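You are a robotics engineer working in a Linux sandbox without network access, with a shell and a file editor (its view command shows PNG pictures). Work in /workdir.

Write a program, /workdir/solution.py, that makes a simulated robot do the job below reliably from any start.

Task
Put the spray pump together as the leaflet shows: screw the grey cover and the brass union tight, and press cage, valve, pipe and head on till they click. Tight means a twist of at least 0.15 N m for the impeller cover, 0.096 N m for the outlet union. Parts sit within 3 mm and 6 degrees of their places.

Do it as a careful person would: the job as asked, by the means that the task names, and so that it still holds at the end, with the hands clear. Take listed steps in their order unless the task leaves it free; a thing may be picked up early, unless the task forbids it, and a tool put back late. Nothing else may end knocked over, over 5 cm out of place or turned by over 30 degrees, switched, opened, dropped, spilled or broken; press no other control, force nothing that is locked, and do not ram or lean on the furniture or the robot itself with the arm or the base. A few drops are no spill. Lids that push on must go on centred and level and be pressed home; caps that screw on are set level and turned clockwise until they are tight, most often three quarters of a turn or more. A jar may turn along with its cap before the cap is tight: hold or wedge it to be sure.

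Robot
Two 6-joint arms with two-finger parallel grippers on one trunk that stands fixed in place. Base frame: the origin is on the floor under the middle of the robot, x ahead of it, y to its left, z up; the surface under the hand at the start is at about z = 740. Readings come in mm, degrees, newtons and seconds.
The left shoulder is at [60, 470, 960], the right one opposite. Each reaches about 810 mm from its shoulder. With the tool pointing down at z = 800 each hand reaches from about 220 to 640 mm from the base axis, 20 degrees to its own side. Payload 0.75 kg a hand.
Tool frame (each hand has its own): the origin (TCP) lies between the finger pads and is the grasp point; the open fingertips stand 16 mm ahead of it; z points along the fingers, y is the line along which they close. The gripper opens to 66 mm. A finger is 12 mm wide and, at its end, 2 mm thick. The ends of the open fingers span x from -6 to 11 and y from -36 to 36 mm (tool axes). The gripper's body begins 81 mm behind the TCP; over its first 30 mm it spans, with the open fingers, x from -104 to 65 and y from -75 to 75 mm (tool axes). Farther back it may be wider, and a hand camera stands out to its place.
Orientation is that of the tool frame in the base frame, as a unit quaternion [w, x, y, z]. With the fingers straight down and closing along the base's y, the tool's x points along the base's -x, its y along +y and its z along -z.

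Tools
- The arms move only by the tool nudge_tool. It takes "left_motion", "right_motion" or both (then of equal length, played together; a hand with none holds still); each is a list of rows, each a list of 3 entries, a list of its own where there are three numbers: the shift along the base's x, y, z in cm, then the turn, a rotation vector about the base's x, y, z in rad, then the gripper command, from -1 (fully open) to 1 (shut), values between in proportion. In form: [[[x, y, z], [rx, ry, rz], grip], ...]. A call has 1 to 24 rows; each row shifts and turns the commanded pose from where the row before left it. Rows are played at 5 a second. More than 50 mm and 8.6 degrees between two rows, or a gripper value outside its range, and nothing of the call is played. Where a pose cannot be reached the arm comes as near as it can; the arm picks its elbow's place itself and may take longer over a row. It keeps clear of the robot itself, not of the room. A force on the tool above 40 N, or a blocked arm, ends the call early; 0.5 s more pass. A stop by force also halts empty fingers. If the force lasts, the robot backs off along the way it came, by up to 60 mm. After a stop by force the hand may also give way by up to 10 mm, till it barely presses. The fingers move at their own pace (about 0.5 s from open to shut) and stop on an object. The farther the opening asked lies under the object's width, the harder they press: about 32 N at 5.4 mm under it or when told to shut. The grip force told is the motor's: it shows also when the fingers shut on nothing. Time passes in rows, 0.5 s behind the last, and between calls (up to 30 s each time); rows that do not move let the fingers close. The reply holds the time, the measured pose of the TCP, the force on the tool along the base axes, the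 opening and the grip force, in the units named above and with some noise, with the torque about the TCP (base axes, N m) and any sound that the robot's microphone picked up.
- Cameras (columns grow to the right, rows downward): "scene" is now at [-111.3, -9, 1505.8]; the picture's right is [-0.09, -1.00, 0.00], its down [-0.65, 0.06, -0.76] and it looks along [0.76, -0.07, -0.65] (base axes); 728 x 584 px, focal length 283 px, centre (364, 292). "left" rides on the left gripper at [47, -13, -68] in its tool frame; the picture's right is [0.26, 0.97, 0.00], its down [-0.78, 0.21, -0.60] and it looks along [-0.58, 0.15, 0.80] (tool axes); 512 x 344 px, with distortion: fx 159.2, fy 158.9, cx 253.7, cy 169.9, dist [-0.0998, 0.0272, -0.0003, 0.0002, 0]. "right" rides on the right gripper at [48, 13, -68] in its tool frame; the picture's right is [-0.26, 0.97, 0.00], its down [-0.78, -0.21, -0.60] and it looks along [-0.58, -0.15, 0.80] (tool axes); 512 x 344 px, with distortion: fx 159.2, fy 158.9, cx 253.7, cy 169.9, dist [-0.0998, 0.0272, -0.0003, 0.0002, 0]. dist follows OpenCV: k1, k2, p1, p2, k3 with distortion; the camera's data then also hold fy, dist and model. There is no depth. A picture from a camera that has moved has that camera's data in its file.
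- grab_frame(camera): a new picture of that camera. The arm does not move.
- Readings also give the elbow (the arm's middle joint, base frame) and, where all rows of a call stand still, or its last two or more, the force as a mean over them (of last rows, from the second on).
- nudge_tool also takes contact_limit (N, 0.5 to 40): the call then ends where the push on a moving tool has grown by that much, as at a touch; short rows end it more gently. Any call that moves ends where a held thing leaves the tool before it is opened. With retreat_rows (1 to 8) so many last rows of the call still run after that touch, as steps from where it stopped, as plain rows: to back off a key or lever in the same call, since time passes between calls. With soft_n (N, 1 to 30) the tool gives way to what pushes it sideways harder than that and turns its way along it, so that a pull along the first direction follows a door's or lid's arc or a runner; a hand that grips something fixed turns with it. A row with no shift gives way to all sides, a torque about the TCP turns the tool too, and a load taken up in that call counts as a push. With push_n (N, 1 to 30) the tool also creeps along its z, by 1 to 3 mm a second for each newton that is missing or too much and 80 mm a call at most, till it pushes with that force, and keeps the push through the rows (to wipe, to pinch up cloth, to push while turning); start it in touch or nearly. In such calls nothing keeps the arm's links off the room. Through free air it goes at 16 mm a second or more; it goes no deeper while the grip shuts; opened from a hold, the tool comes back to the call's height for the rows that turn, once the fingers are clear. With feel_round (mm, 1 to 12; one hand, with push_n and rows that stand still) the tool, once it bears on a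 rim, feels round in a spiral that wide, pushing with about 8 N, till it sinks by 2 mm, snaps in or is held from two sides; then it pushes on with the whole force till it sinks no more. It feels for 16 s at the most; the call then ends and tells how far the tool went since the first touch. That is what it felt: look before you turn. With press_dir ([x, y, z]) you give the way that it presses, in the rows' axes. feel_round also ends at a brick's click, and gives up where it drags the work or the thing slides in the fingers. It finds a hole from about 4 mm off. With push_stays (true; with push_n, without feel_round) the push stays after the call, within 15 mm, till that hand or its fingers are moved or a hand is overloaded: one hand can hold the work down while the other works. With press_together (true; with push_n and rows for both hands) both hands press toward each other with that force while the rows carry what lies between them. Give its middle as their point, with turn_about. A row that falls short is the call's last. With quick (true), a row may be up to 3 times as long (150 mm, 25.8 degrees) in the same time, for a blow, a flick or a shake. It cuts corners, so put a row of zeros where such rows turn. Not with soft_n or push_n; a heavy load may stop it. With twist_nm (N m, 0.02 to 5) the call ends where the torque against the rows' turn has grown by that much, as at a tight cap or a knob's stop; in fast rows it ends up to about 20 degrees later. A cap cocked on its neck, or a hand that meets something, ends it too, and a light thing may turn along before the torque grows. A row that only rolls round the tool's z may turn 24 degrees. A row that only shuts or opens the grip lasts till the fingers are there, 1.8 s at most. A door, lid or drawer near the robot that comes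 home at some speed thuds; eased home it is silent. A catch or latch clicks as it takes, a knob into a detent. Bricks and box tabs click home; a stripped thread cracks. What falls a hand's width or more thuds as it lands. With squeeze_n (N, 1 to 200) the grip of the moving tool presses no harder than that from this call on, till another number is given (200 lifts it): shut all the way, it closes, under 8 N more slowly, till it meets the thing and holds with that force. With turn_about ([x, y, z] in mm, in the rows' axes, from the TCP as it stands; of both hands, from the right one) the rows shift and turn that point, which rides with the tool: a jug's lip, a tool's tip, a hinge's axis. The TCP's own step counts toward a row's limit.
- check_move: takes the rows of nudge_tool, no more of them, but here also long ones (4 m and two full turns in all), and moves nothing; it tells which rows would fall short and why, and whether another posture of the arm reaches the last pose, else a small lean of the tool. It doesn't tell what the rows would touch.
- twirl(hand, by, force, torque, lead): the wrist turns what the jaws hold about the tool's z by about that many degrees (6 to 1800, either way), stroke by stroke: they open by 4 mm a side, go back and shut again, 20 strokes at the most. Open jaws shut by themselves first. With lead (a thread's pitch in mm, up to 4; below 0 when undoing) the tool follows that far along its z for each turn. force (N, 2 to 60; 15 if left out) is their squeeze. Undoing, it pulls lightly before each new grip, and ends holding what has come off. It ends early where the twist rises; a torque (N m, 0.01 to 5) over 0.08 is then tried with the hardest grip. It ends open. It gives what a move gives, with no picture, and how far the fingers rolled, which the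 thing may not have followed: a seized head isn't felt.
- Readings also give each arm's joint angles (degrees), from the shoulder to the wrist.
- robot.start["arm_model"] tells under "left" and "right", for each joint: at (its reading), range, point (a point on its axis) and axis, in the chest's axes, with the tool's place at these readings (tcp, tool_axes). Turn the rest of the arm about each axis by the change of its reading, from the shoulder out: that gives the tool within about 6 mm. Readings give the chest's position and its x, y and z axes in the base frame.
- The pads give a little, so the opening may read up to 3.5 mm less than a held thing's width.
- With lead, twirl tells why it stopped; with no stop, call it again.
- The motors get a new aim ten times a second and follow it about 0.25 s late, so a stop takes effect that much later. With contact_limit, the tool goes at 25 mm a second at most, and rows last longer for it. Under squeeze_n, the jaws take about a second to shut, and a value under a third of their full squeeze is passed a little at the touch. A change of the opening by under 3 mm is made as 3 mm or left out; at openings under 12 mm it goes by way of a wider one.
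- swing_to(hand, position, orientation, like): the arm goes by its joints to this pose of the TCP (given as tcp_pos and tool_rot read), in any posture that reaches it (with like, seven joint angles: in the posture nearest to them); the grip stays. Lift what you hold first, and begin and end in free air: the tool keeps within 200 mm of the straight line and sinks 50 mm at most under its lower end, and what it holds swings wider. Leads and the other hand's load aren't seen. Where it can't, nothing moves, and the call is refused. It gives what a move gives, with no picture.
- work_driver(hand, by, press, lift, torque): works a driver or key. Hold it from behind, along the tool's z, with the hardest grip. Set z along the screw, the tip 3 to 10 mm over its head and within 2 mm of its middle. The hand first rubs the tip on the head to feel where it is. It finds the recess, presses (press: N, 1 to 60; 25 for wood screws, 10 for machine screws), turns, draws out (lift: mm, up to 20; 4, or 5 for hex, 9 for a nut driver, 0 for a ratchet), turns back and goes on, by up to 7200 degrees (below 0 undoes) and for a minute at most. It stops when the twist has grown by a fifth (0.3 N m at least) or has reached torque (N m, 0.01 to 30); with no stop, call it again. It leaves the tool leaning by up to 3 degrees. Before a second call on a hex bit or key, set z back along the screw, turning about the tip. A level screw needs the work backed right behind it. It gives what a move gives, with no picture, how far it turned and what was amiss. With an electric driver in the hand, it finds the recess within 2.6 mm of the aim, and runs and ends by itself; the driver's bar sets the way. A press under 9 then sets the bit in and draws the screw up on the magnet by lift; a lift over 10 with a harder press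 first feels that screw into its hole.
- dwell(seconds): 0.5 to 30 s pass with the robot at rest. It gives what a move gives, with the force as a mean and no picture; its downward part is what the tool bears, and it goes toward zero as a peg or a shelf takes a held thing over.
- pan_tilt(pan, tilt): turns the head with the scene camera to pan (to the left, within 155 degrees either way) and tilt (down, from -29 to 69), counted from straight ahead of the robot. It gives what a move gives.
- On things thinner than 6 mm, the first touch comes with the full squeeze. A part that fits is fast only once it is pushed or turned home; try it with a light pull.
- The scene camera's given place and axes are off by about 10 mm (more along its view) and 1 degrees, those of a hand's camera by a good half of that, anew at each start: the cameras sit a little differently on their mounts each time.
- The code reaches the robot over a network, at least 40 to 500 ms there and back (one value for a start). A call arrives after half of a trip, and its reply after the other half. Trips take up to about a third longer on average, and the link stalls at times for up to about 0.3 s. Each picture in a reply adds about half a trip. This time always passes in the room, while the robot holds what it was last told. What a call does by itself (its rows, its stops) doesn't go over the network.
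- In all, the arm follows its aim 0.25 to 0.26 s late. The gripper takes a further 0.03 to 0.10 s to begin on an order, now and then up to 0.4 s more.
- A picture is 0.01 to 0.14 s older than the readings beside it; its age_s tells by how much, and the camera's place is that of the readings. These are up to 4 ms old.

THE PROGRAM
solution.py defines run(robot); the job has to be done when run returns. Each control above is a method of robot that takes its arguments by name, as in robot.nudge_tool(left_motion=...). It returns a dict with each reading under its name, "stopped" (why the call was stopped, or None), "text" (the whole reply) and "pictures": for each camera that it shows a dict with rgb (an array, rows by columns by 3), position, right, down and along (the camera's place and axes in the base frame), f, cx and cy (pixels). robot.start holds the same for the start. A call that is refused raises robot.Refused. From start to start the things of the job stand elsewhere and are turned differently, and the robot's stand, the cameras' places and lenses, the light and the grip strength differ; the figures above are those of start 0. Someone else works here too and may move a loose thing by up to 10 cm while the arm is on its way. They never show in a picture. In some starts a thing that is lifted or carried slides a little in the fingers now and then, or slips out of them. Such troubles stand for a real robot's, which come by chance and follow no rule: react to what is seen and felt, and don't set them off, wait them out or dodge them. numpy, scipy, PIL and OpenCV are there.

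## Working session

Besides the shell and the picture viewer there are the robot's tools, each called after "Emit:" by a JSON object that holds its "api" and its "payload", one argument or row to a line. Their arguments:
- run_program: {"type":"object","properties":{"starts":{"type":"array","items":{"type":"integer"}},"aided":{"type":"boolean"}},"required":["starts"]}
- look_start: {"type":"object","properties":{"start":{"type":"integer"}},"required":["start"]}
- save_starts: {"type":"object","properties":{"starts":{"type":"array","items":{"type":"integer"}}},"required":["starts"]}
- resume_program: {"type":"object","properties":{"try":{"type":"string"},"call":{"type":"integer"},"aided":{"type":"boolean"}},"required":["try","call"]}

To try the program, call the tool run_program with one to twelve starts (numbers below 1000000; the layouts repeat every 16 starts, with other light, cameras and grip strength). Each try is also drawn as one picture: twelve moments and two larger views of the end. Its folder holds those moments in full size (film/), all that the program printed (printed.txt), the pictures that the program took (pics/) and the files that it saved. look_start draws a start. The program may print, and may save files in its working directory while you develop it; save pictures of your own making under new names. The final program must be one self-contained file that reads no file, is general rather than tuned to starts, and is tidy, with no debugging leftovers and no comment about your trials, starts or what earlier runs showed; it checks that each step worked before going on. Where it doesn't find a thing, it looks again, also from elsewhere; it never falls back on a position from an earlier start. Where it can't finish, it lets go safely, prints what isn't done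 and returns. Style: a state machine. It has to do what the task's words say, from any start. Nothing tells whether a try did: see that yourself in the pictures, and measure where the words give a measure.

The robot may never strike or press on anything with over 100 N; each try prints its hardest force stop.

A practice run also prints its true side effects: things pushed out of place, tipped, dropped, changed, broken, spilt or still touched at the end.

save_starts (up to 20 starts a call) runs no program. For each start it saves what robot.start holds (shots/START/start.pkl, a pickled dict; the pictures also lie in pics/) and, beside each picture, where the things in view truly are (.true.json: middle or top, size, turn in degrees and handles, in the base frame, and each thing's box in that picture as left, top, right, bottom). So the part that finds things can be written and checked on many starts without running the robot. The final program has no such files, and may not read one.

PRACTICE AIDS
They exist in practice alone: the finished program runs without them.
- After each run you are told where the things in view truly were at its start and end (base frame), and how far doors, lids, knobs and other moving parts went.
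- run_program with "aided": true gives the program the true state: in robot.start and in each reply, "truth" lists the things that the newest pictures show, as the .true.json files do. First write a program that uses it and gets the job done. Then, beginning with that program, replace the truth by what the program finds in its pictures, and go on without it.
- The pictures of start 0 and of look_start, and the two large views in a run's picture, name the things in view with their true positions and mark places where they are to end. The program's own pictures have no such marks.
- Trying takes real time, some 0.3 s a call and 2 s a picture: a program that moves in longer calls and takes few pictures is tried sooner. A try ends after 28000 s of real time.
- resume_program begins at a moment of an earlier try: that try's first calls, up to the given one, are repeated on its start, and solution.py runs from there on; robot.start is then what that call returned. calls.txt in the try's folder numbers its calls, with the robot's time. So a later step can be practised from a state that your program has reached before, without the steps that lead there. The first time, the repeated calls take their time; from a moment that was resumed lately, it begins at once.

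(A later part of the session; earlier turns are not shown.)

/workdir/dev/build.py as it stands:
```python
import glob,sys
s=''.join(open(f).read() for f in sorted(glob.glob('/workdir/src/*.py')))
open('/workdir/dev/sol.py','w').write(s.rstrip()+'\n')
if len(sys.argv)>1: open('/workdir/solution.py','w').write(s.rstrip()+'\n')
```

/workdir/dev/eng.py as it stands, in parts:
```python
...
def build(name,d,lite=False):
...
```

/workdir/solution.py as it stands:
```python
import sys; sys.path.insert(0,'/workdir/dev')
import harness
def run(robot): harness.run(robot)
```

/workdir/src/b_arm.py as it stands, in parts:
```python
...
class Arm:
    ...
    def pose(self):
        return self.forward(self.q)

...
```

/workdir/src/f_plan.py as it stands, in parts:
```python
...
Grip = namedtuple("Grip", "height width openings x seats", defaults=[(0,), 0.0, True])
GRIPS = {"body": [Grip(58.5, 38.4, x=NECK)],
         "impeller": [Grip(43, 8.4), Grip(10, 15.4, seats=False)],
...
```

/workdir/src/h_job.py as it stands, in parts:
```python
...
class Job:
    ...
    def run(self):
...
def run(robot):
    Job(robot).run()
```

```bash
cd /workdir; sed -i 's/Grip(58.5, 38.4, x=NECK)/Grip(59.5, 38.4, x=NECK)/' src/f_plan.py; python3 dev/build.py; cd dev; python3 dry.py "(3,8,11,14,5,13)" | cut -c1-60
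```

```text
3 3s body R-20/34>10 | impe L10/4 | seal L0/4 | cove L0/0 | 
8 3s body L40/27>0 | impe L10/4 | seal L0/4 | cove L0/0 | bl
11 3s body L40/30>0 | impe L20/9 | seal L0/4 | cove L0/0 | b
14 3s body R-20/40>20 | impe L20/8 | seal L0/4 | cove L0/0 |
5 4s body R-20/20>0 | impe L20/8 | seal L0/4 | cove L0/0 | b
13 3s body R-20/21>-20 | impe L20/7 | seal L10/5 | cove L0/0
```

Emit:
{"api": "run_program", "payload": {
  "starts": [32,35],
  "aided": true
}}

```text
start 32: the program ran to its end; ended at 1889 s after 1229 calls; force stops 0; side effects: none; picture: runs/046_start32/film.png
truly, at the start (base frame, mm): pump body middle [536.0, -64.0, 771.0], turned 121.0 degrees; impeller middle [560.0, 102.0, 774.0], turned 70.0 degrees; seal ring middle [527.0, 204.0, 763.0], turned -88.0 degrees; coarse filter ring middle [634.0, 140.0, 756.0], turned -131.0 degrees; fine filter ring middle [611.0, 206.0, 755.0], turned -88.0 degrees; impeller cover middle [500.0, 301.0, 769.0], turned 106.0 degrees; filter cage middle [627.0, 303.0, 765.0], turned 150.0 degrees; outlet union middle [509.0, -301.0, 763.0], turned 124.0 degrees; check valve middle [522.0, -140.0, 751.0], turned 80.0 degrees; riser pipe middle [598.0, -219.0, 783.0], turned -96.0 degrees; spray head middle [579.0, -268.0, 764.0], turned -51.0 degrees; riser board middle [557.0, -253.0, 750.0], turned -96.0 degrees; filter board middle [569.0, 205.0, 752.0], turned -88.0 degrees; pump leaflet middle [802.0, -137.0, 873.0], turned -83.0 degrees
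truly, at the end (base frame, mm): pump body middle [296.0, -13.0, 771.0], turned -133.0 degrees; seal ring middle [312.0, 2.0, 794.0], turned -161.0 degrees; coarse filter ring middle [311.0, 3.0, 815.0], turned 78.0 degrees; fine filter ring middle [311.0, 2.0, 828.0], turned -174.0 degrees; impeller cover middle [311.0, 3.0, 815.0], turned 7.0 degrees; filter cage middle [311.0, 3.0, 824.0], turned 72.0 degrees; outlet union middle [267.0, -45.0, 804.0], turned -111.0 degrees; check valve middle [267.0, -45.0, 829.0], turned -159.0 degrees; riser pipe middle [267.0, -44.0, 871.0], turned -68.0 degrees; spray head middle [267.0, -44.0, 909.0], turned -2.0 degrees; riser board middle [555.0, -247.0, 750.0], turned -96.0 degrees; filter board middle [568.0, 205.0, 752.0], turned -89.0 degrees
cover: turned by 737 degrees to a twist of 0.63 N m
union: turned by 1114 degrees to a twist of 0.33 N m
valve: it does not go in
valve: it does not go in
The pump is put together.

start 35: the program ran to its end; ended at 1355 s after 1001 calls; force stops 0; side effects: none; picture: runs/046_start35/film.png
truly, at the start (base frame, mm): pump body middle [593.0, -45.0, 771.0], turned 16.0 degrees; impeller middle [481.0, 110.0, 774.0], turned -2.0 degrees; seal ring middle [517.0, 186.0, 763.0], turned -90.0 degrees; coarse filter ring middle [592.0, 68.0, 756.0], turned -97.0 degrees; fine filter ring middle [579.0, 202.0, 755.0], turned 101.0 degrees; impeller cover middle [517.0, 269.0, 769.0], turned -90.0 degrees; filter cage middle [596.0, 285.0, 765.0], turned -59.0 degrees; outlet union middle [547.0, -190.0, 762.0], turned 162.0 degrees; check valve middle [498.0, -337.0, 753.0], turned 158.0 degrees; riser pipe middle [597.0, -211.0, 783.0], turned -90.0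 degrees; spray head middle [557.0, -314.0, 764.0], turned 59.0 degrees; riser board middle [559.0, -249.0, 750.0], turned -90.0 degrees; filter board middle [559.0, 186.0, 752.0], turned -90.0 degrees
truly, at the end (base frame, mm): pump body middle [284.0, -8.0, 771.0], turned -110.0 degrees; seal ring middle [290.0, 13.0, 794.0], turned -135.0 degrees; coarse filter ring middle [291.0, 12.0, 815.0], turned 132.0 degrees; fine filter ring middle [291.0, 12.0, 828.0], turned 63.0 degrees; impeller cover middle [291.0, 13.0, 815.0], turned -143.0 degrees; filter cage middle [291.0, 13.0, 824.0], turned -115.0 degrees; outlet union middle [269.0, -48.0, 804.0], turned -93.0 degrees; check valve middle [269.0, -49.0, 829.0], turned -95.0 degrees; riser pipe middle [269.0, -49.0, 871.0], turned -49.0 degrees; spray head middle [269.0, -48.0, 909.0], turned 115.0 degrees; riser board middle [564.0, -248.0, 750.0], turned -87.0 degrees; filter board middle [559.0, 186.0, 752.0], turned -90.0 degrees
cover: turned by 736 degrees to a twist of 0.63 N m
blue ring: it is not in the hand
union: turned by 1095 degrees to a twist of 0.38 N m
The pump is put together.
```

```bash
cd /workdir; cut -c1-190 runs/046_start35/log.txt | grep -v "press [0-9]" | head -150
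```

```text
[0] PREPARE body t=0 cpu=0
[12] SURVEY body t=13 cpu=0
[16]   adopt head est[ 549. -313.  762.]/1/-119 true[ 557. -314.  764.]/0/-31
[16]   adopt valve est[ 488. -334.  754.]/78/62 true[ 498. -337.  753.]/83/68
[16]   adopt pipe est[ 593. -217.  780.]/1/-4 true[ 597. -211.  783.]/0/-180
[16]   adopt union est[ 544. -192.  756.]/90/68 true[ 547. -190.  762.]/90/72
[20]   adopt body est[597. -48. 771.]/0/15 true[593. -45. 771.]/0/16
[23]   adopt impeller est[484. 110. 775.]/1/95 true[481. 110. 774.]/0/-92
[25]   adopt blue ring est[597.  60. 753.]/1/50 true[592.  68. 756.]/0/173
[25]   adopt white ring est[586. 201. 757.]/1/9 true[579. 202. 755.]/0/11
[25]   adopt seal est[526. 186. 765.]/2/-23 true[517. 186. 763.]/0/-180
[25]   adopt cover est[525. 268. 768.]/1/-20 true[517. 269. 769.]/0/-180
[27]   adopt cage est[602. 282. 764.]/1/162 true[596. 285. 765.]/0/-149
[29] LOCATE body t=59 cpu=10
[35]   adopt body est[594. -48. 771.]/0/16 true[593. -45. 771.]/0/16
[35] ASSESS body est[594. -48. 771.]/0/16 true[593. -45. 771.]/0/16
[35] FETCH body t=71 cpu=12
[35]   hold right slant -20 cost 31 stage 59.5
[53]   took gap 39.3 F 1.2 pad[-21.3   0.4  60.4] axis[ 20.   0. -54.] body 0.66/211/1.0
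[55]   held gap 39.3 F -6.9 est[589. -53. 807.]/1/15 true[588. -49. 807.]/1/16 pad[-21.3   0.4  60.4] axis[ 18.  -0. -54.] body 0.66/215/2.7
[55] SET_DOWN body t=100 cpu=13
[59]   held gap 38.8 F -2.2 est[287.   7. 823.]/2/-94 true[285.   8. 822.]/2/-94 pad[-22.   -0.6  60.5] axis[ 19.  -0. -54.] body 0.50/214/2.4
[64]   touch F [ -4.6 -11.4   6.4] short by [-0.2 -0.5  6.2]
[66] LOCATE body t=123 cpu=13
[70]   adopt body est[283.  -1. 771.]/0/-95 true[281.   1. 771.]/0/-94
[70] ASSESS body est[283.  -1. 771.]/0/-95 true[281.   1. 771.]/0/-94
[70] ACCEPT body t=132 cpu=15
[70] LOCATE impeller t=132 cpu=15
[75]   adopt impeller est[484. 107. 776.]/2/28 true[481. 110. 774.]/0/-92
[75] ASSESS impeller est[484. 107. 776.]/2/28 true[481. 110. 774.]/0/-92
[75] FETCH impeller t=144 cpu=16
[75]   hold left slant 10 cost 5 direct 43
[92]   took gap 7.6 F 3.0 pad[-0.5  0.2 41.5] axis[ -9.   0. -56.] impe 0.73/50/0.5
[94]   held gap 7.6 F -2.6 est[482. 111. 808.]/3/64 true[479. 114. 807.]/2/-91 pad[-0.5  0.2 41.6] axis[ -8.   0. -56.] impe 0.71/50/0.3
[94] INSERT impeller t=167 cpu=17
[96]   held gap 7.6 F -0.6 est[-0.2 -3.2 94.3]/1 true[ 0.5 -2.6 94. ]/1 pad[-0.5  0.2 41.7] axis[ -8.   1. -56.] impe 0.74/50/0.3 body 0.58/260/1.3
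[133]   held gap 7.6 F 1.4 est[ 0.6  0.1 34.8]/1 true[ 0.5  0.4 35. ]/1 pad[-1.  -0.  41.6] axis[ -8.   1. -56.] impe 0.78/43/1.1 body 0.58/195/0.5
[140] LOCATE impeller t=217 cpu=18
[144] ASSESS impeller est[ 0.2  0.2 16.7]/0 true[ 0.5  0.4 16. ]/0
[144] ACCEPT impeller t=223 cpu=18
[144] LOCATE seal t=223 cpu=18
[149]   adopt seal est[522. 182. 762.]/1/25 true[517. 186. 763.]/0/-180
[149] ASSESS seal est[522. 182. 762.]/1/25 true[517. 186. 763.]/0/-180
[149] FETCH seal t=233 cpu=19
[149]   hold left slant 0 cost 5 direct 1.0
[163]   took gap 50.7 F 2.6 pad[-0.2 -0.5  1.5] axis[  1.  -2. -57.] seal 0.77/94/0.7
[165]   held gap 50.2 F -2.4 est[520. 184. 797.]/3/-151 true[515. 187. 795.]/3/-180 pad[-0.1 -0.1  3.6] axis[  2.  -2. -57.] seal 0.77/95/2.8
[165] INSERT seal t=253 cpu=20
[167]   held gap 50.2 F -1.1 est[-1.1 -1.9 94.2]/1 true[-0.5 -1.6 93.2]/1 pad[ 0.1 -0.2  3.9] axis[  2.  -3. -57.] seal 0.67/96/0.7 body 0.64/188/1.4
[189]   held gap 50.7 F 2.0 est[-0.7  1.3 57.5]/3 true[-0.5  1.4 56.2]/2 pad[ 0.  -0.3  3.3] axis[  3.  -0. -57.] seal 0.90/65/1.7 body 0.63/203/0.8
[191] LOCATE seal t=280 cpu=21
[195] ASSESS seal est[-0.7  1.4 53.1]/1 true[-0.5  1.4 52.2]/0
[195] ACCEPT seal t=284 cpu=21
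[195] LOCATE cover t=284 cpu=21
[199]   adopt cover est[544. 244. 771.]/1/-116 true[538. 247. 769.]/0/-180
[199] ASSESS cover est[544. 244. 771.]/1/-116 true[538. 247. 769.]/0/-180
[199] FETCH cover t=295 cpu=22
[199]   hold left slant 0 cost 1 direct 28
[217]   took gap 16.9 F 3.1 pad[-0.2  0.1 29. ] axis[  2.   1. -57.] cove 0.67/57/1.2
[219]   held gap 16.9 F -3.5 est[541. 245. 806.]/2/-176 true[536. 248. 804.]/0/-180 pad[-0.2  0.3 29. ] axis[  2.   1. -57.] cove 0.68/58/0.3
[219] INSERT cover t=319 cpu=22
[221]   held gap 16.9 F -1.3 est[-0.7 -2.  92.7]/2 true[-0.5 -1.6 92. ]/2 pad[-0.  -0.1 29.2] axis[  2.   3. -57.] cove 0.71/58/1.0 body 0.64/143/1.4
[232]   touch F [-0.7  2.2  5.8] short by [-0.1 -0.1  3.1]
[233]   held gap 16.9 F 5.8 est[ 0.1  0.6 62.2]/2 true[-0.9  0.4 61. ]/1 pad[-0.1 -0.6 28.9] axis[  4.   4. -57.] cove 0.74/59/1.3 body 0.67/123/1.5
[237] LOCATE cover t=340 cpu=23
[241] ASSESS cover est[-0.3  0.4 61.5]/1 true[ 0.1  0.4 60. ]/0
[241] SCREW cover t=345 cpu=23
[303]     ! nudge_tool stopped in row 13 (left hand): the torque grew by the amount asked; the commanded pose is now the measured one stopped in row 13 (left hand): the torque grew by the am
[306]   tighten 0.63 q5 -23
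[309] LOCATE cover t=444 cpu=25
[313] ASSESS cover est[-0.3  0.2 56.1]/1 true[ 0.1  0.9 55. ]/0
[313] ACCEPT cover t=449 cpu=25
[313] LOCATE blue ring t=449 cpu=25
[317]   adopt blue ring est[597.  65. 755.]/1/-154 true[592.  68. 756.]/0/173
[317] ASSESS blue ring est[597.  65. 755.]/1/-154 true[592.  68. 756.]/0/173
[317] FETCH blue ring t=457 cpu=26
[317]   hold left slant 30 cost 15 direct 8.5
[340]   took gap 40.9 F 1.7 pad[-0.2  1.1  7.4] axis[-30.   0. -49.] blue 0.80/57/0.5
[342]   held gap 40.7 F -2.1 est[594.  66. 790.]/0/-66 true[590.  69. 789.]/1/172 pad[-0.   0.7  7.2] axis[-29.   0. -49.] blue 0.87/56/0.9
[342] INSERT blue ring t=490 cpu=27
[344]   unseen blue ring blue 0.47/51/3.3
[344] TROUBLE insert it is not in the hand
[344] RECOVER blue ring est[ -0.8  -2.2 127.9]/1 true[132.1 -14.1   0. ]/0
[346]   unseen blue ring blue 0.31/57/1.6
[350] LOCATE blue ring t=502 cpu=28
[352]   unseen blue ring blue 0.37/57/2.9
[354]   unseen blue ring blue 0.47/43/2.9
[357]   unseen blue ring blue 0.47/49/2.6
[363]   adopt blue ring est[423.   7. 747.]/2/123 true[418.  10. 747.]/0/169
[363] ASSESS blue ring est[423.   7. 747.]/2/123 true[418.  10. 747.]/0/169
[363] FETCH blue ring t=530 cpu=30
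[363]   hold left slant -10 cost 4 direct 8.5
[379]     ! nudge_tool stopped in row 3 (left hand): the held thing left the tool; the commanded pose is now the measured one stopped in row 3 (left hand): the held thing left the tool; the 
[381]   took gap 38.8 F 3.9 pad[0.4 0.5 6.6] axis[  9.  -2. -56.] blue 0.63/65/1.1
[383]   held gap 38.6 F -2.8 est[419.  12. 772.]/3/3 true[416.  14. 772.]/0/167 pad[0.1 0.8 6.3] axis[ 10.  -3. -56.] blue 0.57/64/1.1
[383] INSERT blue ring t=557 cpu=31
[385]   held gap 38.6 F 1.0 est[ -0.7   3.2 124.4]/1 true[ -0.9   1.9 125. ]/3 pad[0.8 0.9 6.3] axis[ 11.  -3. -56.] blue 0.66/64/1.1 body 0.73/158/1.5
[412]   held gap 38.4 F 1.4 est[-1.2  1.  91.8]/2 true[-0.9  0.9 93. ]/3 pad[0.4 1.4 5.9] axis[ 12.  -4. -56.] blue 0.75/61/1.6 body 0.63/147/0.5 cove 0.81/48/1.0
[423] LOCATE blue ring t=604 cpu=32
[427] ASSESS blue ring est[-0.4  1.2 69.1]/1 true[ 0.1  0.9 68. ]/0
[427] ACCEPT blue ring t=611 cpu=32
[427] LOCATE white ring t=611 cpu=33
[431]   adopt white ring est[584. 199. 757.]/2/-134 true[579. 202. 755.]/0/10
[431] ASSESS white ring est[584. 199. 757.]/2/-134 true[579. 202. 755.]/0/10
[431] FETCH white ring t=620 cpu=33
[431]   hold left slant 10 cost 3 direct 7.5
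[448]   took gap 40.7 F 1.5 pad[-0.9  0.4  7.6] axis[-10.   2. -56.] whit 0.86/66/1.2
[450]   held gap 40.7 F -1.6 est[584. 200. 792.]/2/121 true[579. 203. 792.]/0/10 pad[-1.   0.4  7.8] axis[-10.   2. -56.] whit 0.85/66/0.4
[450] INSERT white ring t=643 cpu=34
[452]   held gap 40.7 F -1.9 est[  1.4  -0.2 128.5]/2 true[  1.1   0.9 129. ]/2 pad[-1.1  0.5  8.3] axis[ -9.   1. -56.] whit 0.75/67/0.8 body 0.61/163/0.7
[469]   held gap 40.7 F 1.3 est[-0.9  0.7 90.3]/3 true[-0.9  0.9 90. ]/9 pad[-0.7  0.4  8.7] axis[ -6.   1. -57.] whit 0.49/60/1.6 body 0.74/110/0.4 cove 0.70/53/0.6
[474] LOCATE white ring t=671 cpu=35
[478] ASSESS white ring est[-0.9  0.8 83. ]/2 true[-0.9 -0.1 82. ]/0
[478] ACCEPT white ring t=675 cpu=35
[478] LOCATE cage t=675 cpu=36
[482]   adopt cage est[602. 282. 766.]/1/-166 true[596. 285. 765.]/0/-149
[482] ASSESS cage est[602. 282. 766.]/1/-166 true[596. 285. 765.]/0/-149
[482] FETCH cage t=685 cpu=36
[482]   hold left slant 10 cost 1 direct 22
[498]   took gap 48.3 F 1.4 pad[ 0.5  0.3 22.1] axis[-10.   0. -56.] cage 0.83/54/0.9
[500]   held gap 48.3 F -2.9 est[599. 283. 803.]/1/12 true[594. 286. 800.]/1/-149 pad[ 0.5  0.3 22.2] axis[-10.   0. -56.] cage 0.85/54/0.1
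[500] INSERT cage t=707 cpu=37
[502]   held gap 48.3 F -1.2 est[  1.3  -1.  128. ]/1 true[  2.1  -1.1 127. ]/1 pad[ 0.5  0.3 22.3] axis[-10.   0. -56.] cage 0.88/54/0.2 body 0.62/163/0.4
[515]   held gap 48.3 F 0.4 est[-0.3  0.4 89.3]/1 true[ 0.1  0.9 88. ]/1 pad[ 0.4  0.3 22.4] axis[-10.   0. -56.] cage 0.93/54/0.1 body 0.66/130/0.3 cove 0.84/32/0.8
[524]   touch F [-2.5  5.2  8.4] short by [-0.1  0.7  3. ]
[529]     ! nudge_tool  heard: snap
[532] LOCATE cage t=747 cpu=37
[536] ASSESS cage est[-0.3  0.3 69. ]/1 true[-0.2 -0.1 68. ]/0
[536] ACCEPT cage t=752 cpu=38
[536] LOCATE union t=752 cpu=38
[541]   adopt union est[ 552. -194.  758.]/89/73 true[ 547. -190.  762.]/90/72
[541] ASSESS union est[ 552. -194.  758.]/89/73 true[ 547. -190.  762.]/90/72
[541] FETCH union t=764 cpu=39
[541]   hold right slant 90 cost 30 stage 16
[558]   took gap 24.1 F 2.0 pad[ 0.2 -0.3 16.3] axis[-57.  -0.  -0.] unio 0.51/48/0.5
[560]   held gap 24.1 F -2.5 est[ 549. -193.  797.]/90/71 true[ 546. -191.  796.]/90/72 pad[ 0.6 -0.1 16. ] axis[-57.  -0.   1.] unio 0.74/47/0.8
[560] SET_DOWN union t=789 cpu=40
[562]   held gap 24.1 F -2.1 est[ 392. -209.  800.]/90/89 true[ 389. -209.  800.]/90/90 pad[ 0.6  0.  16. ] axis[-57.  -1.   1.] unio 0.84/47/0.3
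[568]   touch F [-1.4 -3.1  9.6] short by [-0.3 -1.   1.8]
[570] LOCATE union t=803 cpu=40
[574]   adopt union est[ 392. -211.  753.]/88/91 true[ 389. -210.  753.]/90/91
[574] ASSESS union est[ 392. -211.  753.]/88/91 true[ 389. -210.  753.]/90/91
[574] FETCH union t=808 cpu=41
[574]   hold right slant -50 cost 16 direct 16
[594]   took gap 24.5 F 1.7 pad[-0.4  0.3 16.5] axis[ 43.   1. -38.] unio 0.47/46/0.9
[596]   held gap 24.5 F -2.7 est[ 389. -214.  787.]/89/90 true[ 387. -212.  787.]/90/90 pad[ 0.6 -0.3 16.9] axis[ 44.   0. -37.] unio 0.63/45/1.7
[596] INSERT union t=835 cpu=42
[598]   held gap 24.5 F 1.2 est[-1.7 -1.4 89.1]/2 true[-0.5 -1.8 90. ]/3 pad[ 1.1 -0.1 16.3] axis[ 42.   2. -38.] unio 0.56/46/1.3 body 0.77/57/1.0
[624]   held gap 24.5 F 5.4 est[-0.6  0.5 52.7]/1 true[-0.5  0.2 53. ]/0 pad[ 1.   0.1 15.4] axis[ 42.   0. -38.] unio 0.61/46/1.2 body 0.79/68/1.0
[628] LOCATE union t=871 cpu=44
```

View /workdir/runs/046_start35/film.png

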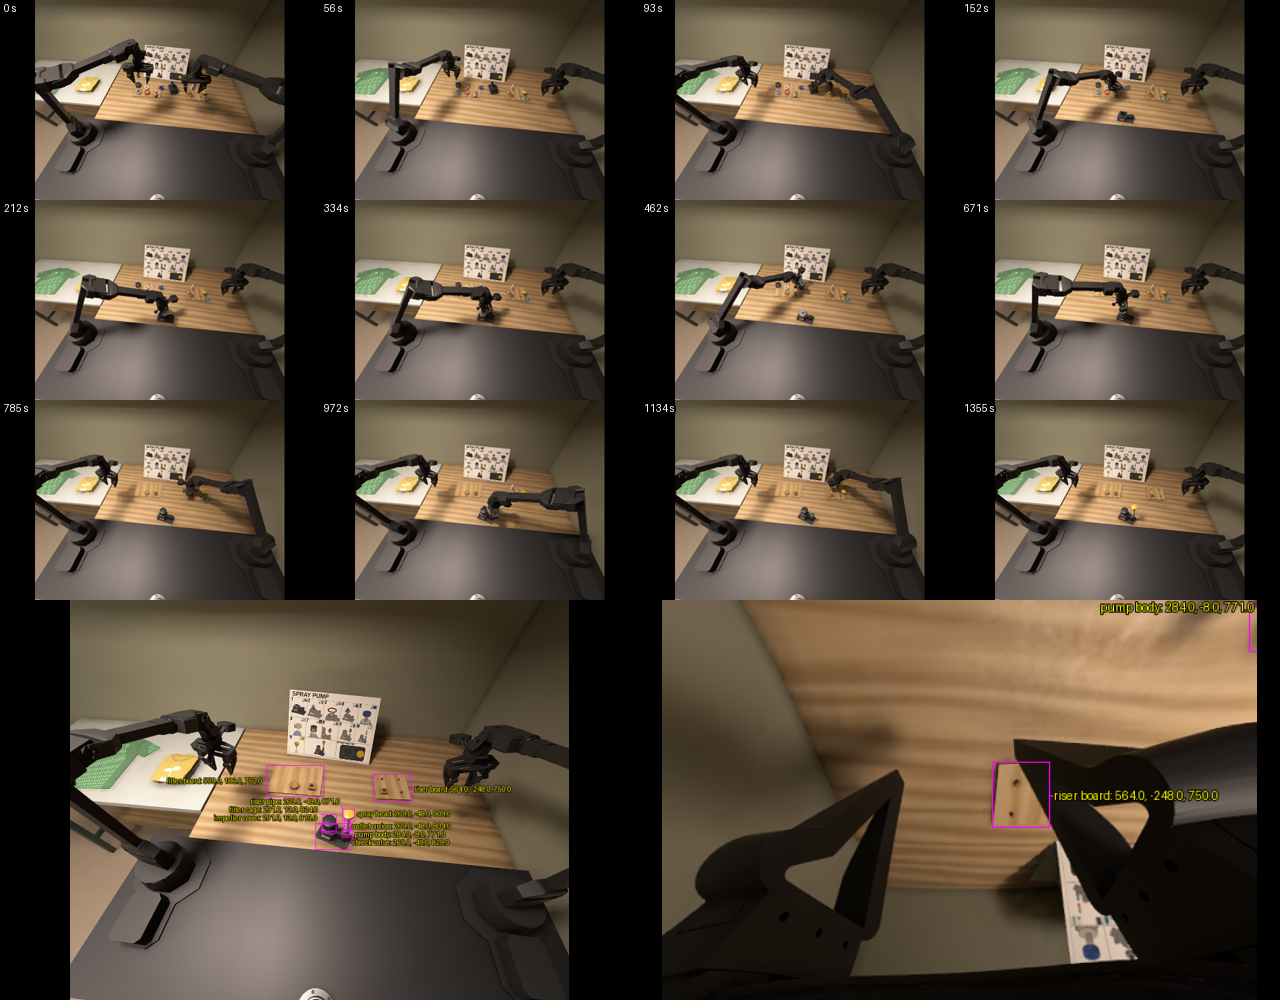

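```bash
cd /workdir; cat > dev/lg.sh <<'E'
#!/bin/bash
# lg.sh RUNDIR from to [all]
awk -v a=${2:-0} -v b=${3:-99999} '{n=$1; gsub(/[\[\]]/,"",n); if (n+0>=a && n+0<=b) print}' /workdir/runs/$1/log.txt | grep -v "LOCATE\|ACCEPT" | if [ -z "$4" ]; then grep -v "  press [0-9]"; else cat; fi | sed 's/; the commanded pose.*//; s/  */ /g; s/\[ /[/g; s/ \]/]/g; s/\. / /g; s/\.\]/]/g; s/ cpu=[0-9]*//; s/nudge_tool //' | cut -c1-170
E
chmod +x dev/lg.sh; dev/lg.sh 046_start35 628 | grep -v "adopt\|FETCH\|INSERT"; echo; dev/lg.sh 046_start32 | grep -v "adopt\|FETCH\|INSERT\|held gap" | head -90
```

```text
[632] ASSESS union est[-0.2 -0.1 53.4]/1 true[0.5 0.2 53]/0
[632] SCREW union t=879
[720] ! stopped in row 17 (right hand): the torque grew by the amount asked
[725] tighten 0.38 q5 36
[732] ASSESS union est[-0.1 0.8 46.7]/1 true[-0.3 0.7 47]/0
[737] ASSESS valve est[499 -340 753]/82/69 true[498 -337 753]/83/67
[737] hold right slant -50 cost 21 direct 20
[754] took gap 19.9 F 2.0 pad[0.8 -0 23.1] axis[46 -0 -34] valv 0.51/53/1.2
[756] held gap 19.9 F -2.7 est[497 -341 790]/84/67 true[496 -337 791]/83/70 pad[1 -0.3 22.9] axis[46 0 -34] valv 0.61/51/0.6
[759] held gap 19.9 F 0.1 est[1.8 3.6 112]/2 true[1.7 4.7 112]/1 pad[0.3 -0.1 22.5] axis[47 0 -33] valv 0.52/53/1.3 body 0.66/48/2.0
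[784] touch F [2 -1.8 4.7] short by [0.6 -0.1 1.7]
[785] held gap 19.9 F 4.7 est[0.8 -1 78.1]/0 true[0.7 -0.3 78]/4 pad[0.9 -0.5 21.6] axis[47 1 -32] valv 0.62/52/0.4 body 0.89/40/0.7 unio 0.88/18/0.9
[791] ! heard: snap
[798] ASSESS valve est[0.8 -1.5 69.4]/2 true[1 0 70]/2
[802] ASSESS pipe est[601 -211 782]/0/-1 true[602 -208 783]/0/-178
[802] hold right slant 20 cost 3 direct 44
[825] took gap 15.6 F 2.1 pad[-0.1 -0.1 40.2] axis[-19 -1 -54] pipe 0.83/60/1.0
[827] held gap 15.6 F -1.3 est[603 -210 816]/1/-10 true[602 -208 817]/1/-178 pad[-0.1 -0.1 40.2] axis[-19 -1 -54] pipe 0.80/60/0.2
[829] held gap 15.6 F -0.8 est[-1.5 1.1 142.1]/1 true[-2 3 142]/2 pad[-0.4 0.2 40.3] axis[-20 -0 -53] pipe 0.83/60/0.8 body 0.82/166/1.0
[857] touch F [-0.5 0.4 4.6] short by [0 0.4 5]
[858] unseen valve valv 0.65/46/1.6
[858] held gap 15.6 F 4.6 est[-7.3 -12 109.1]/3 true[-7 -11 109]/3 pad[-0 -0 40.2] axis[-20 -1 -53] pipe 0.82/59/0.7 body 0.74/160/0.2 valv 0.65/46/1.6
[882] touch F [-1.3 -0.9 4.3] short by [-0.9 1.2 5.3]
[883] held gap 15.6 F 4.3 est[0.2 -2.2 109.3]/1 true[1 -1 109]/2 pad[0.4 0.1 40.1] axis[-21 -1 -53] pipe 0.75/61/0.7 body 0.74/163/0.3 valv 0.73/62/0.5
[916] unseen valve valv 0.61/43/1.0
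[916] held gap 15.6 F 1.9 est[1.2 -3.5 104.2]/1 true[1.3 -0.7 103]/1 pad[0.5 0.2 39.9] axis[-20 -0 -53] pipe 0.77/61/0.5 body 0.68/160/2.0 valv 0.61/43/1.0
[919] touch F [-3.2 -2.1 5.3] short by [0.1 -0.1 3.5]
[926] ! heard: snap
[933] ASSESS pipe est[0 -0.4 98.2]/1 true[0.9 0.9 97]/1
[938] ASSESS head est[566 -316 764]/1/44 true[564 -314 764]/0/-28
[938] hold right slant 0 cost 0 direct 25.5
[951] took gap 36.3 F 2.2 pad[-1.2 -0.5 26] axis[2 0 -57] head 0.71/38/0.7
[953] held gap 36.3 F -1.5 est[567 -316 799]/2/114 true[564 -313 800]/0/-28 pad[-1.2 -0.6 26.1] axis[1 1 -57] head 0.79/38/0.3
[955] held gap 35.9 F -0.2 est[-4 2 196.5]/2 true[-3.1 2.9 197]/2 pad[-2.1 -0.6 25.7] axis[2 0 -57] head 0.81/38/1.5 body 0.65/99/1.3
[983] touch F [-1.3 -1.7 5.7] short by [0.3 0.2 2.7]
[984] held gap 35.9 F 5.7 est[4 3.5 164.5]/0 true[4.9 3.9 165]/2 pad[-2 -0.7 25.6] axis[2 -1 -57] head 0.81/38/0.2 body 0.72/90/0.8 pipe 0.68/37/1.1
[991] ! heard: snap
[998] ASSESS head est[0.2 -0.4 155.3]/1 true[-0.1 0.9 154]/1
[998] FINISH body t=1347

[0] PREPARE body t=0
[12] SURVEY body t=15
[34] ASSESS body est[539 -63 772]/0/122 true[536 -64 771]/0/121
[34] hold right slant 20 cost 12 stage 59.5
[48] took gap 39.2 F 3.2 pad[-21.8 -0.8 60.1] axis[-20 0 -53] body 0.73/208/0.7
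[50] SET_DOWN body t=105
[57] touch F [-4.5 -7.8 7.2] short by [-1.4 -0.5 7.6]
[63] ASSESS body est[284 0 772]/0/-90 true[279 0 771]/0/-90
[68] ASSESS impeller est[565 105 776]/2/110 true[560 102 774]/0/-20
[68] hold left slant 20 cost 8 direct 43
[87] took gap 7.6 F 1.7 pad[-0 0.1 42.5] axis[-20 0 -53] impe 0.62/62/0.3
[138] ASSESS impeller est[-0.1 0.2 17]/1 true[0 0.3 16]/0
[143] ASSESS seal est[533 205 762]/2/-77 true[527 204 763]/0/-178
[143] hold left slant 10 cost 5 direct 1.0
[158] took gap 50.4 F 3.4 pad[0.8 -0.5 1.2] axis[-10 -0 -56] seal 0.85/96/0.2
[181] ASSESS seal est[0.4 0.4 54]/2 true[1 -0.7 52.2]/0
[186] ASSESS cover est[506 303 768]/1/167 true[499 301 769]/0/16
[186] hold left slant 0 cost 0 direct 28
[205] took gap 16.8 F 1.7 pad[-0.4 -0 28.8] axis[1 -0 -57] cove 0.65/51/0.3
[226] touch F [0.2 0.2 7.2] short by [-0 0.1 2.2]
[235] ASSESS cover est[0 0.5 61.5]/2 true[-0.4 0.3 60]/0
[235] SCREW cover t=386
[303] ! stopped in row 13 (left hand): the torque grew by the amount asked
[306] tighten 0.63 q5 -21
[313] ASSESS cover est[-0.3 -0.4 56]/1 true[-0.9 0.9 55]/0
[317] ASSESS blue ring est[640 143 755]/2/-138 true[633 141 756]/0/139
[317] hold left slant -30 cost 12 direct 8.5
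[337] took gap 39.2 F 0.9 pad[1.2 -0.8 8.4] axis[30 1 -49] blue 0.47/59/0.9
[382] ASSESS blue ring est[-0.3 0.1 68.1]/0 true[0.1 0.9 68]/0
[386] ASSESS white ring est[616 209 755]/1/117 true[610 206 755]/0/-179
[386] hold left slant 20 cost 4 direct 7.5
[403] took gap 40.8 F 2.5 pad[0.4 0.1 9.3] axis[-19 -1 -54] whit 0.76/68/0.9
[445] ASSESS white ring est[0.2 0.9 83]/1 true[1.1 -0.1 82]/0
[449] ASSESS cage est[632 306 765]/1/-107 true[626 303 765]/0/60
[449] hold left slant 20 cost 3 direct 22
[467] took gap 48.0 F 0.6 pad[0.7 0.3 20.1] axis[-19 1 -54] cage 0.75/54/1.2
[501] touch F [-2.2 3.4 8.8] short by [0.3 -0.3 2.4]
[508] ! heard: snap
[515] ASSESS cage est[-0.2 0.5 69.1]/0 true[-0.2 -0.1 68]/0
[520] ASSESS union est[513 -302 758]/80/33 true[509 -301 763]/80/34
[520] hold right slant 80 cost 27 stage 16
[538] took gap 24.4 F 0.7 pad[4.2 0 15.7] axis[-56 -0 -13] unio 0.52/46/1.3
[540] SET_DOWN union t=862
[549] touch F [-3.4 -1 7.7] short by [0.3 -0.3 2.2]
[555] ASSESS union est[397 -210 752]/89/90 true[391 -210 753]/90/90
[555] hold right slant -50 cost 16 direct 16
[572] took gap 24.4 F 0.7 pad[0.4 -0.1 16.3] axis[44 -0 -36] unio 0.47/48/1.0
[610] ASSESS union est[0.2 1.2 51.7]/2 true[-0.5 0.2 53]/0
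[610] SCREW union t=969
[672] ! stopped in row 19 (right hand): the torque grew by the amount asked
[676] tighten 0.33 q5 54
[683] ASSESS union est[-0.6 0 46.9]/2 true[-0 1.3 47]/0
[687] ASSESS valve est[525 -157 750]/84/166 true[519 -157 751]/90/168
[687] hold right slant -50 cost 16 direct 20
[696] touch F [-6.8 -3.7 9.2] short by [1.3 0.2 7.2]
[708] took gap 20.4 F 30.8 pad[-6.1 -0.6 13.7] axis[42 -0 -38] valv 0.52/59/1.4
[722] touch F [-3.4 -5.2 6.4] short by [0.8 -0 5.6]
[741] touch F [2.7 0.6 6.1] short by [0.5 0.2 7]
[757] unseen union unio 0.51/13/0.5
[775] touch F [3 -1.2 6.6] short by [0.5 0.4 8.1]
[776] unseen union unio 0.54/13/1.4
[785] touch F [0.6 0.9 4.1] short by [0.6 1 1.4]
[786] unseen union unio 0.62/16/2.1
[791] unseen union unio 0.06/13/0.3
[793] touch F [-0.4 -4.1 8.5] short by [-0 -0.3 7.7]
[794] unseen union unio 0.42/12/1.7
[804] touch F [2.7 3.3 5.8] short by [-0.8 0.8 2.1]
[805] unseen union unio 0.23/13/0.4
[810] unseen union unio 0.49/16/0.8
[815] unseen union unio 0.67/12/0.7
[828] touch F [1.4 -1.3 7.4] short by [-0.1 -0.1 9.1]
[836] touch F [-2.4 -4.7 5.6] short by [0.2 0.1 2.1]
[837] unseen union unio 0.26/13/0.4
[842] unseen union unio 0.59/14/0.7
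[847] unseen union unio 0.29/13/0.4
[855] touch F [2.9 -4 14.1] short by [1.5 -1.6 5.5]
[856] unseen union unio 0.25/9/0.2
[858] TROUBLE insert it does not go in
[858] RECOVER valve est[4 -0 85.7]/0 true[5 0.3 85]/2
[870] touch F [-0.2 2.4 9.7] short by [0.1 -0.1 1.6]
[881] ASSESS valve est[392 -210 749]/83/124 true[385 -210 751]/90/119
[881] hold right slant -40 cost 17 direct 20
[897] took gap 20.0 F 1.7 pad[2.2 0.6 20.5] axis[37 1 -44] valv 0.57/14/1.6
[913] touch F [-0.4 -2.7 5.3] short by [0.6 0.2 5.7]
[914] unseen union unio 0.35/19/0.3
[924] unseen union unio 0.42/21/0.1
[933] touch F [1.5 0.6 5] short by [-0.3 0.5 6.3]
[934] unseen union unio 0.39/21/0.8
[946] unseen union unio 0.25/20/0.7
[951] unseen union unio 0.26/19/0.4
```

```bash
cd /workdir && wc -l src/*.py && ls runs | tail -5
```

```text
   99 src/a_base.py
  224 src/b_arm.py
  156 src/c_shapes.py
  200 src/d_sight.py
  250 src/e_world.py
   74 src/e_x_find.py
  251 src/f_plan.py
  327 src/g_skills.py
  204 src/h_job.py
 1785 total
045_start27
045_start29
045_start31
046_start32
046_start35
```

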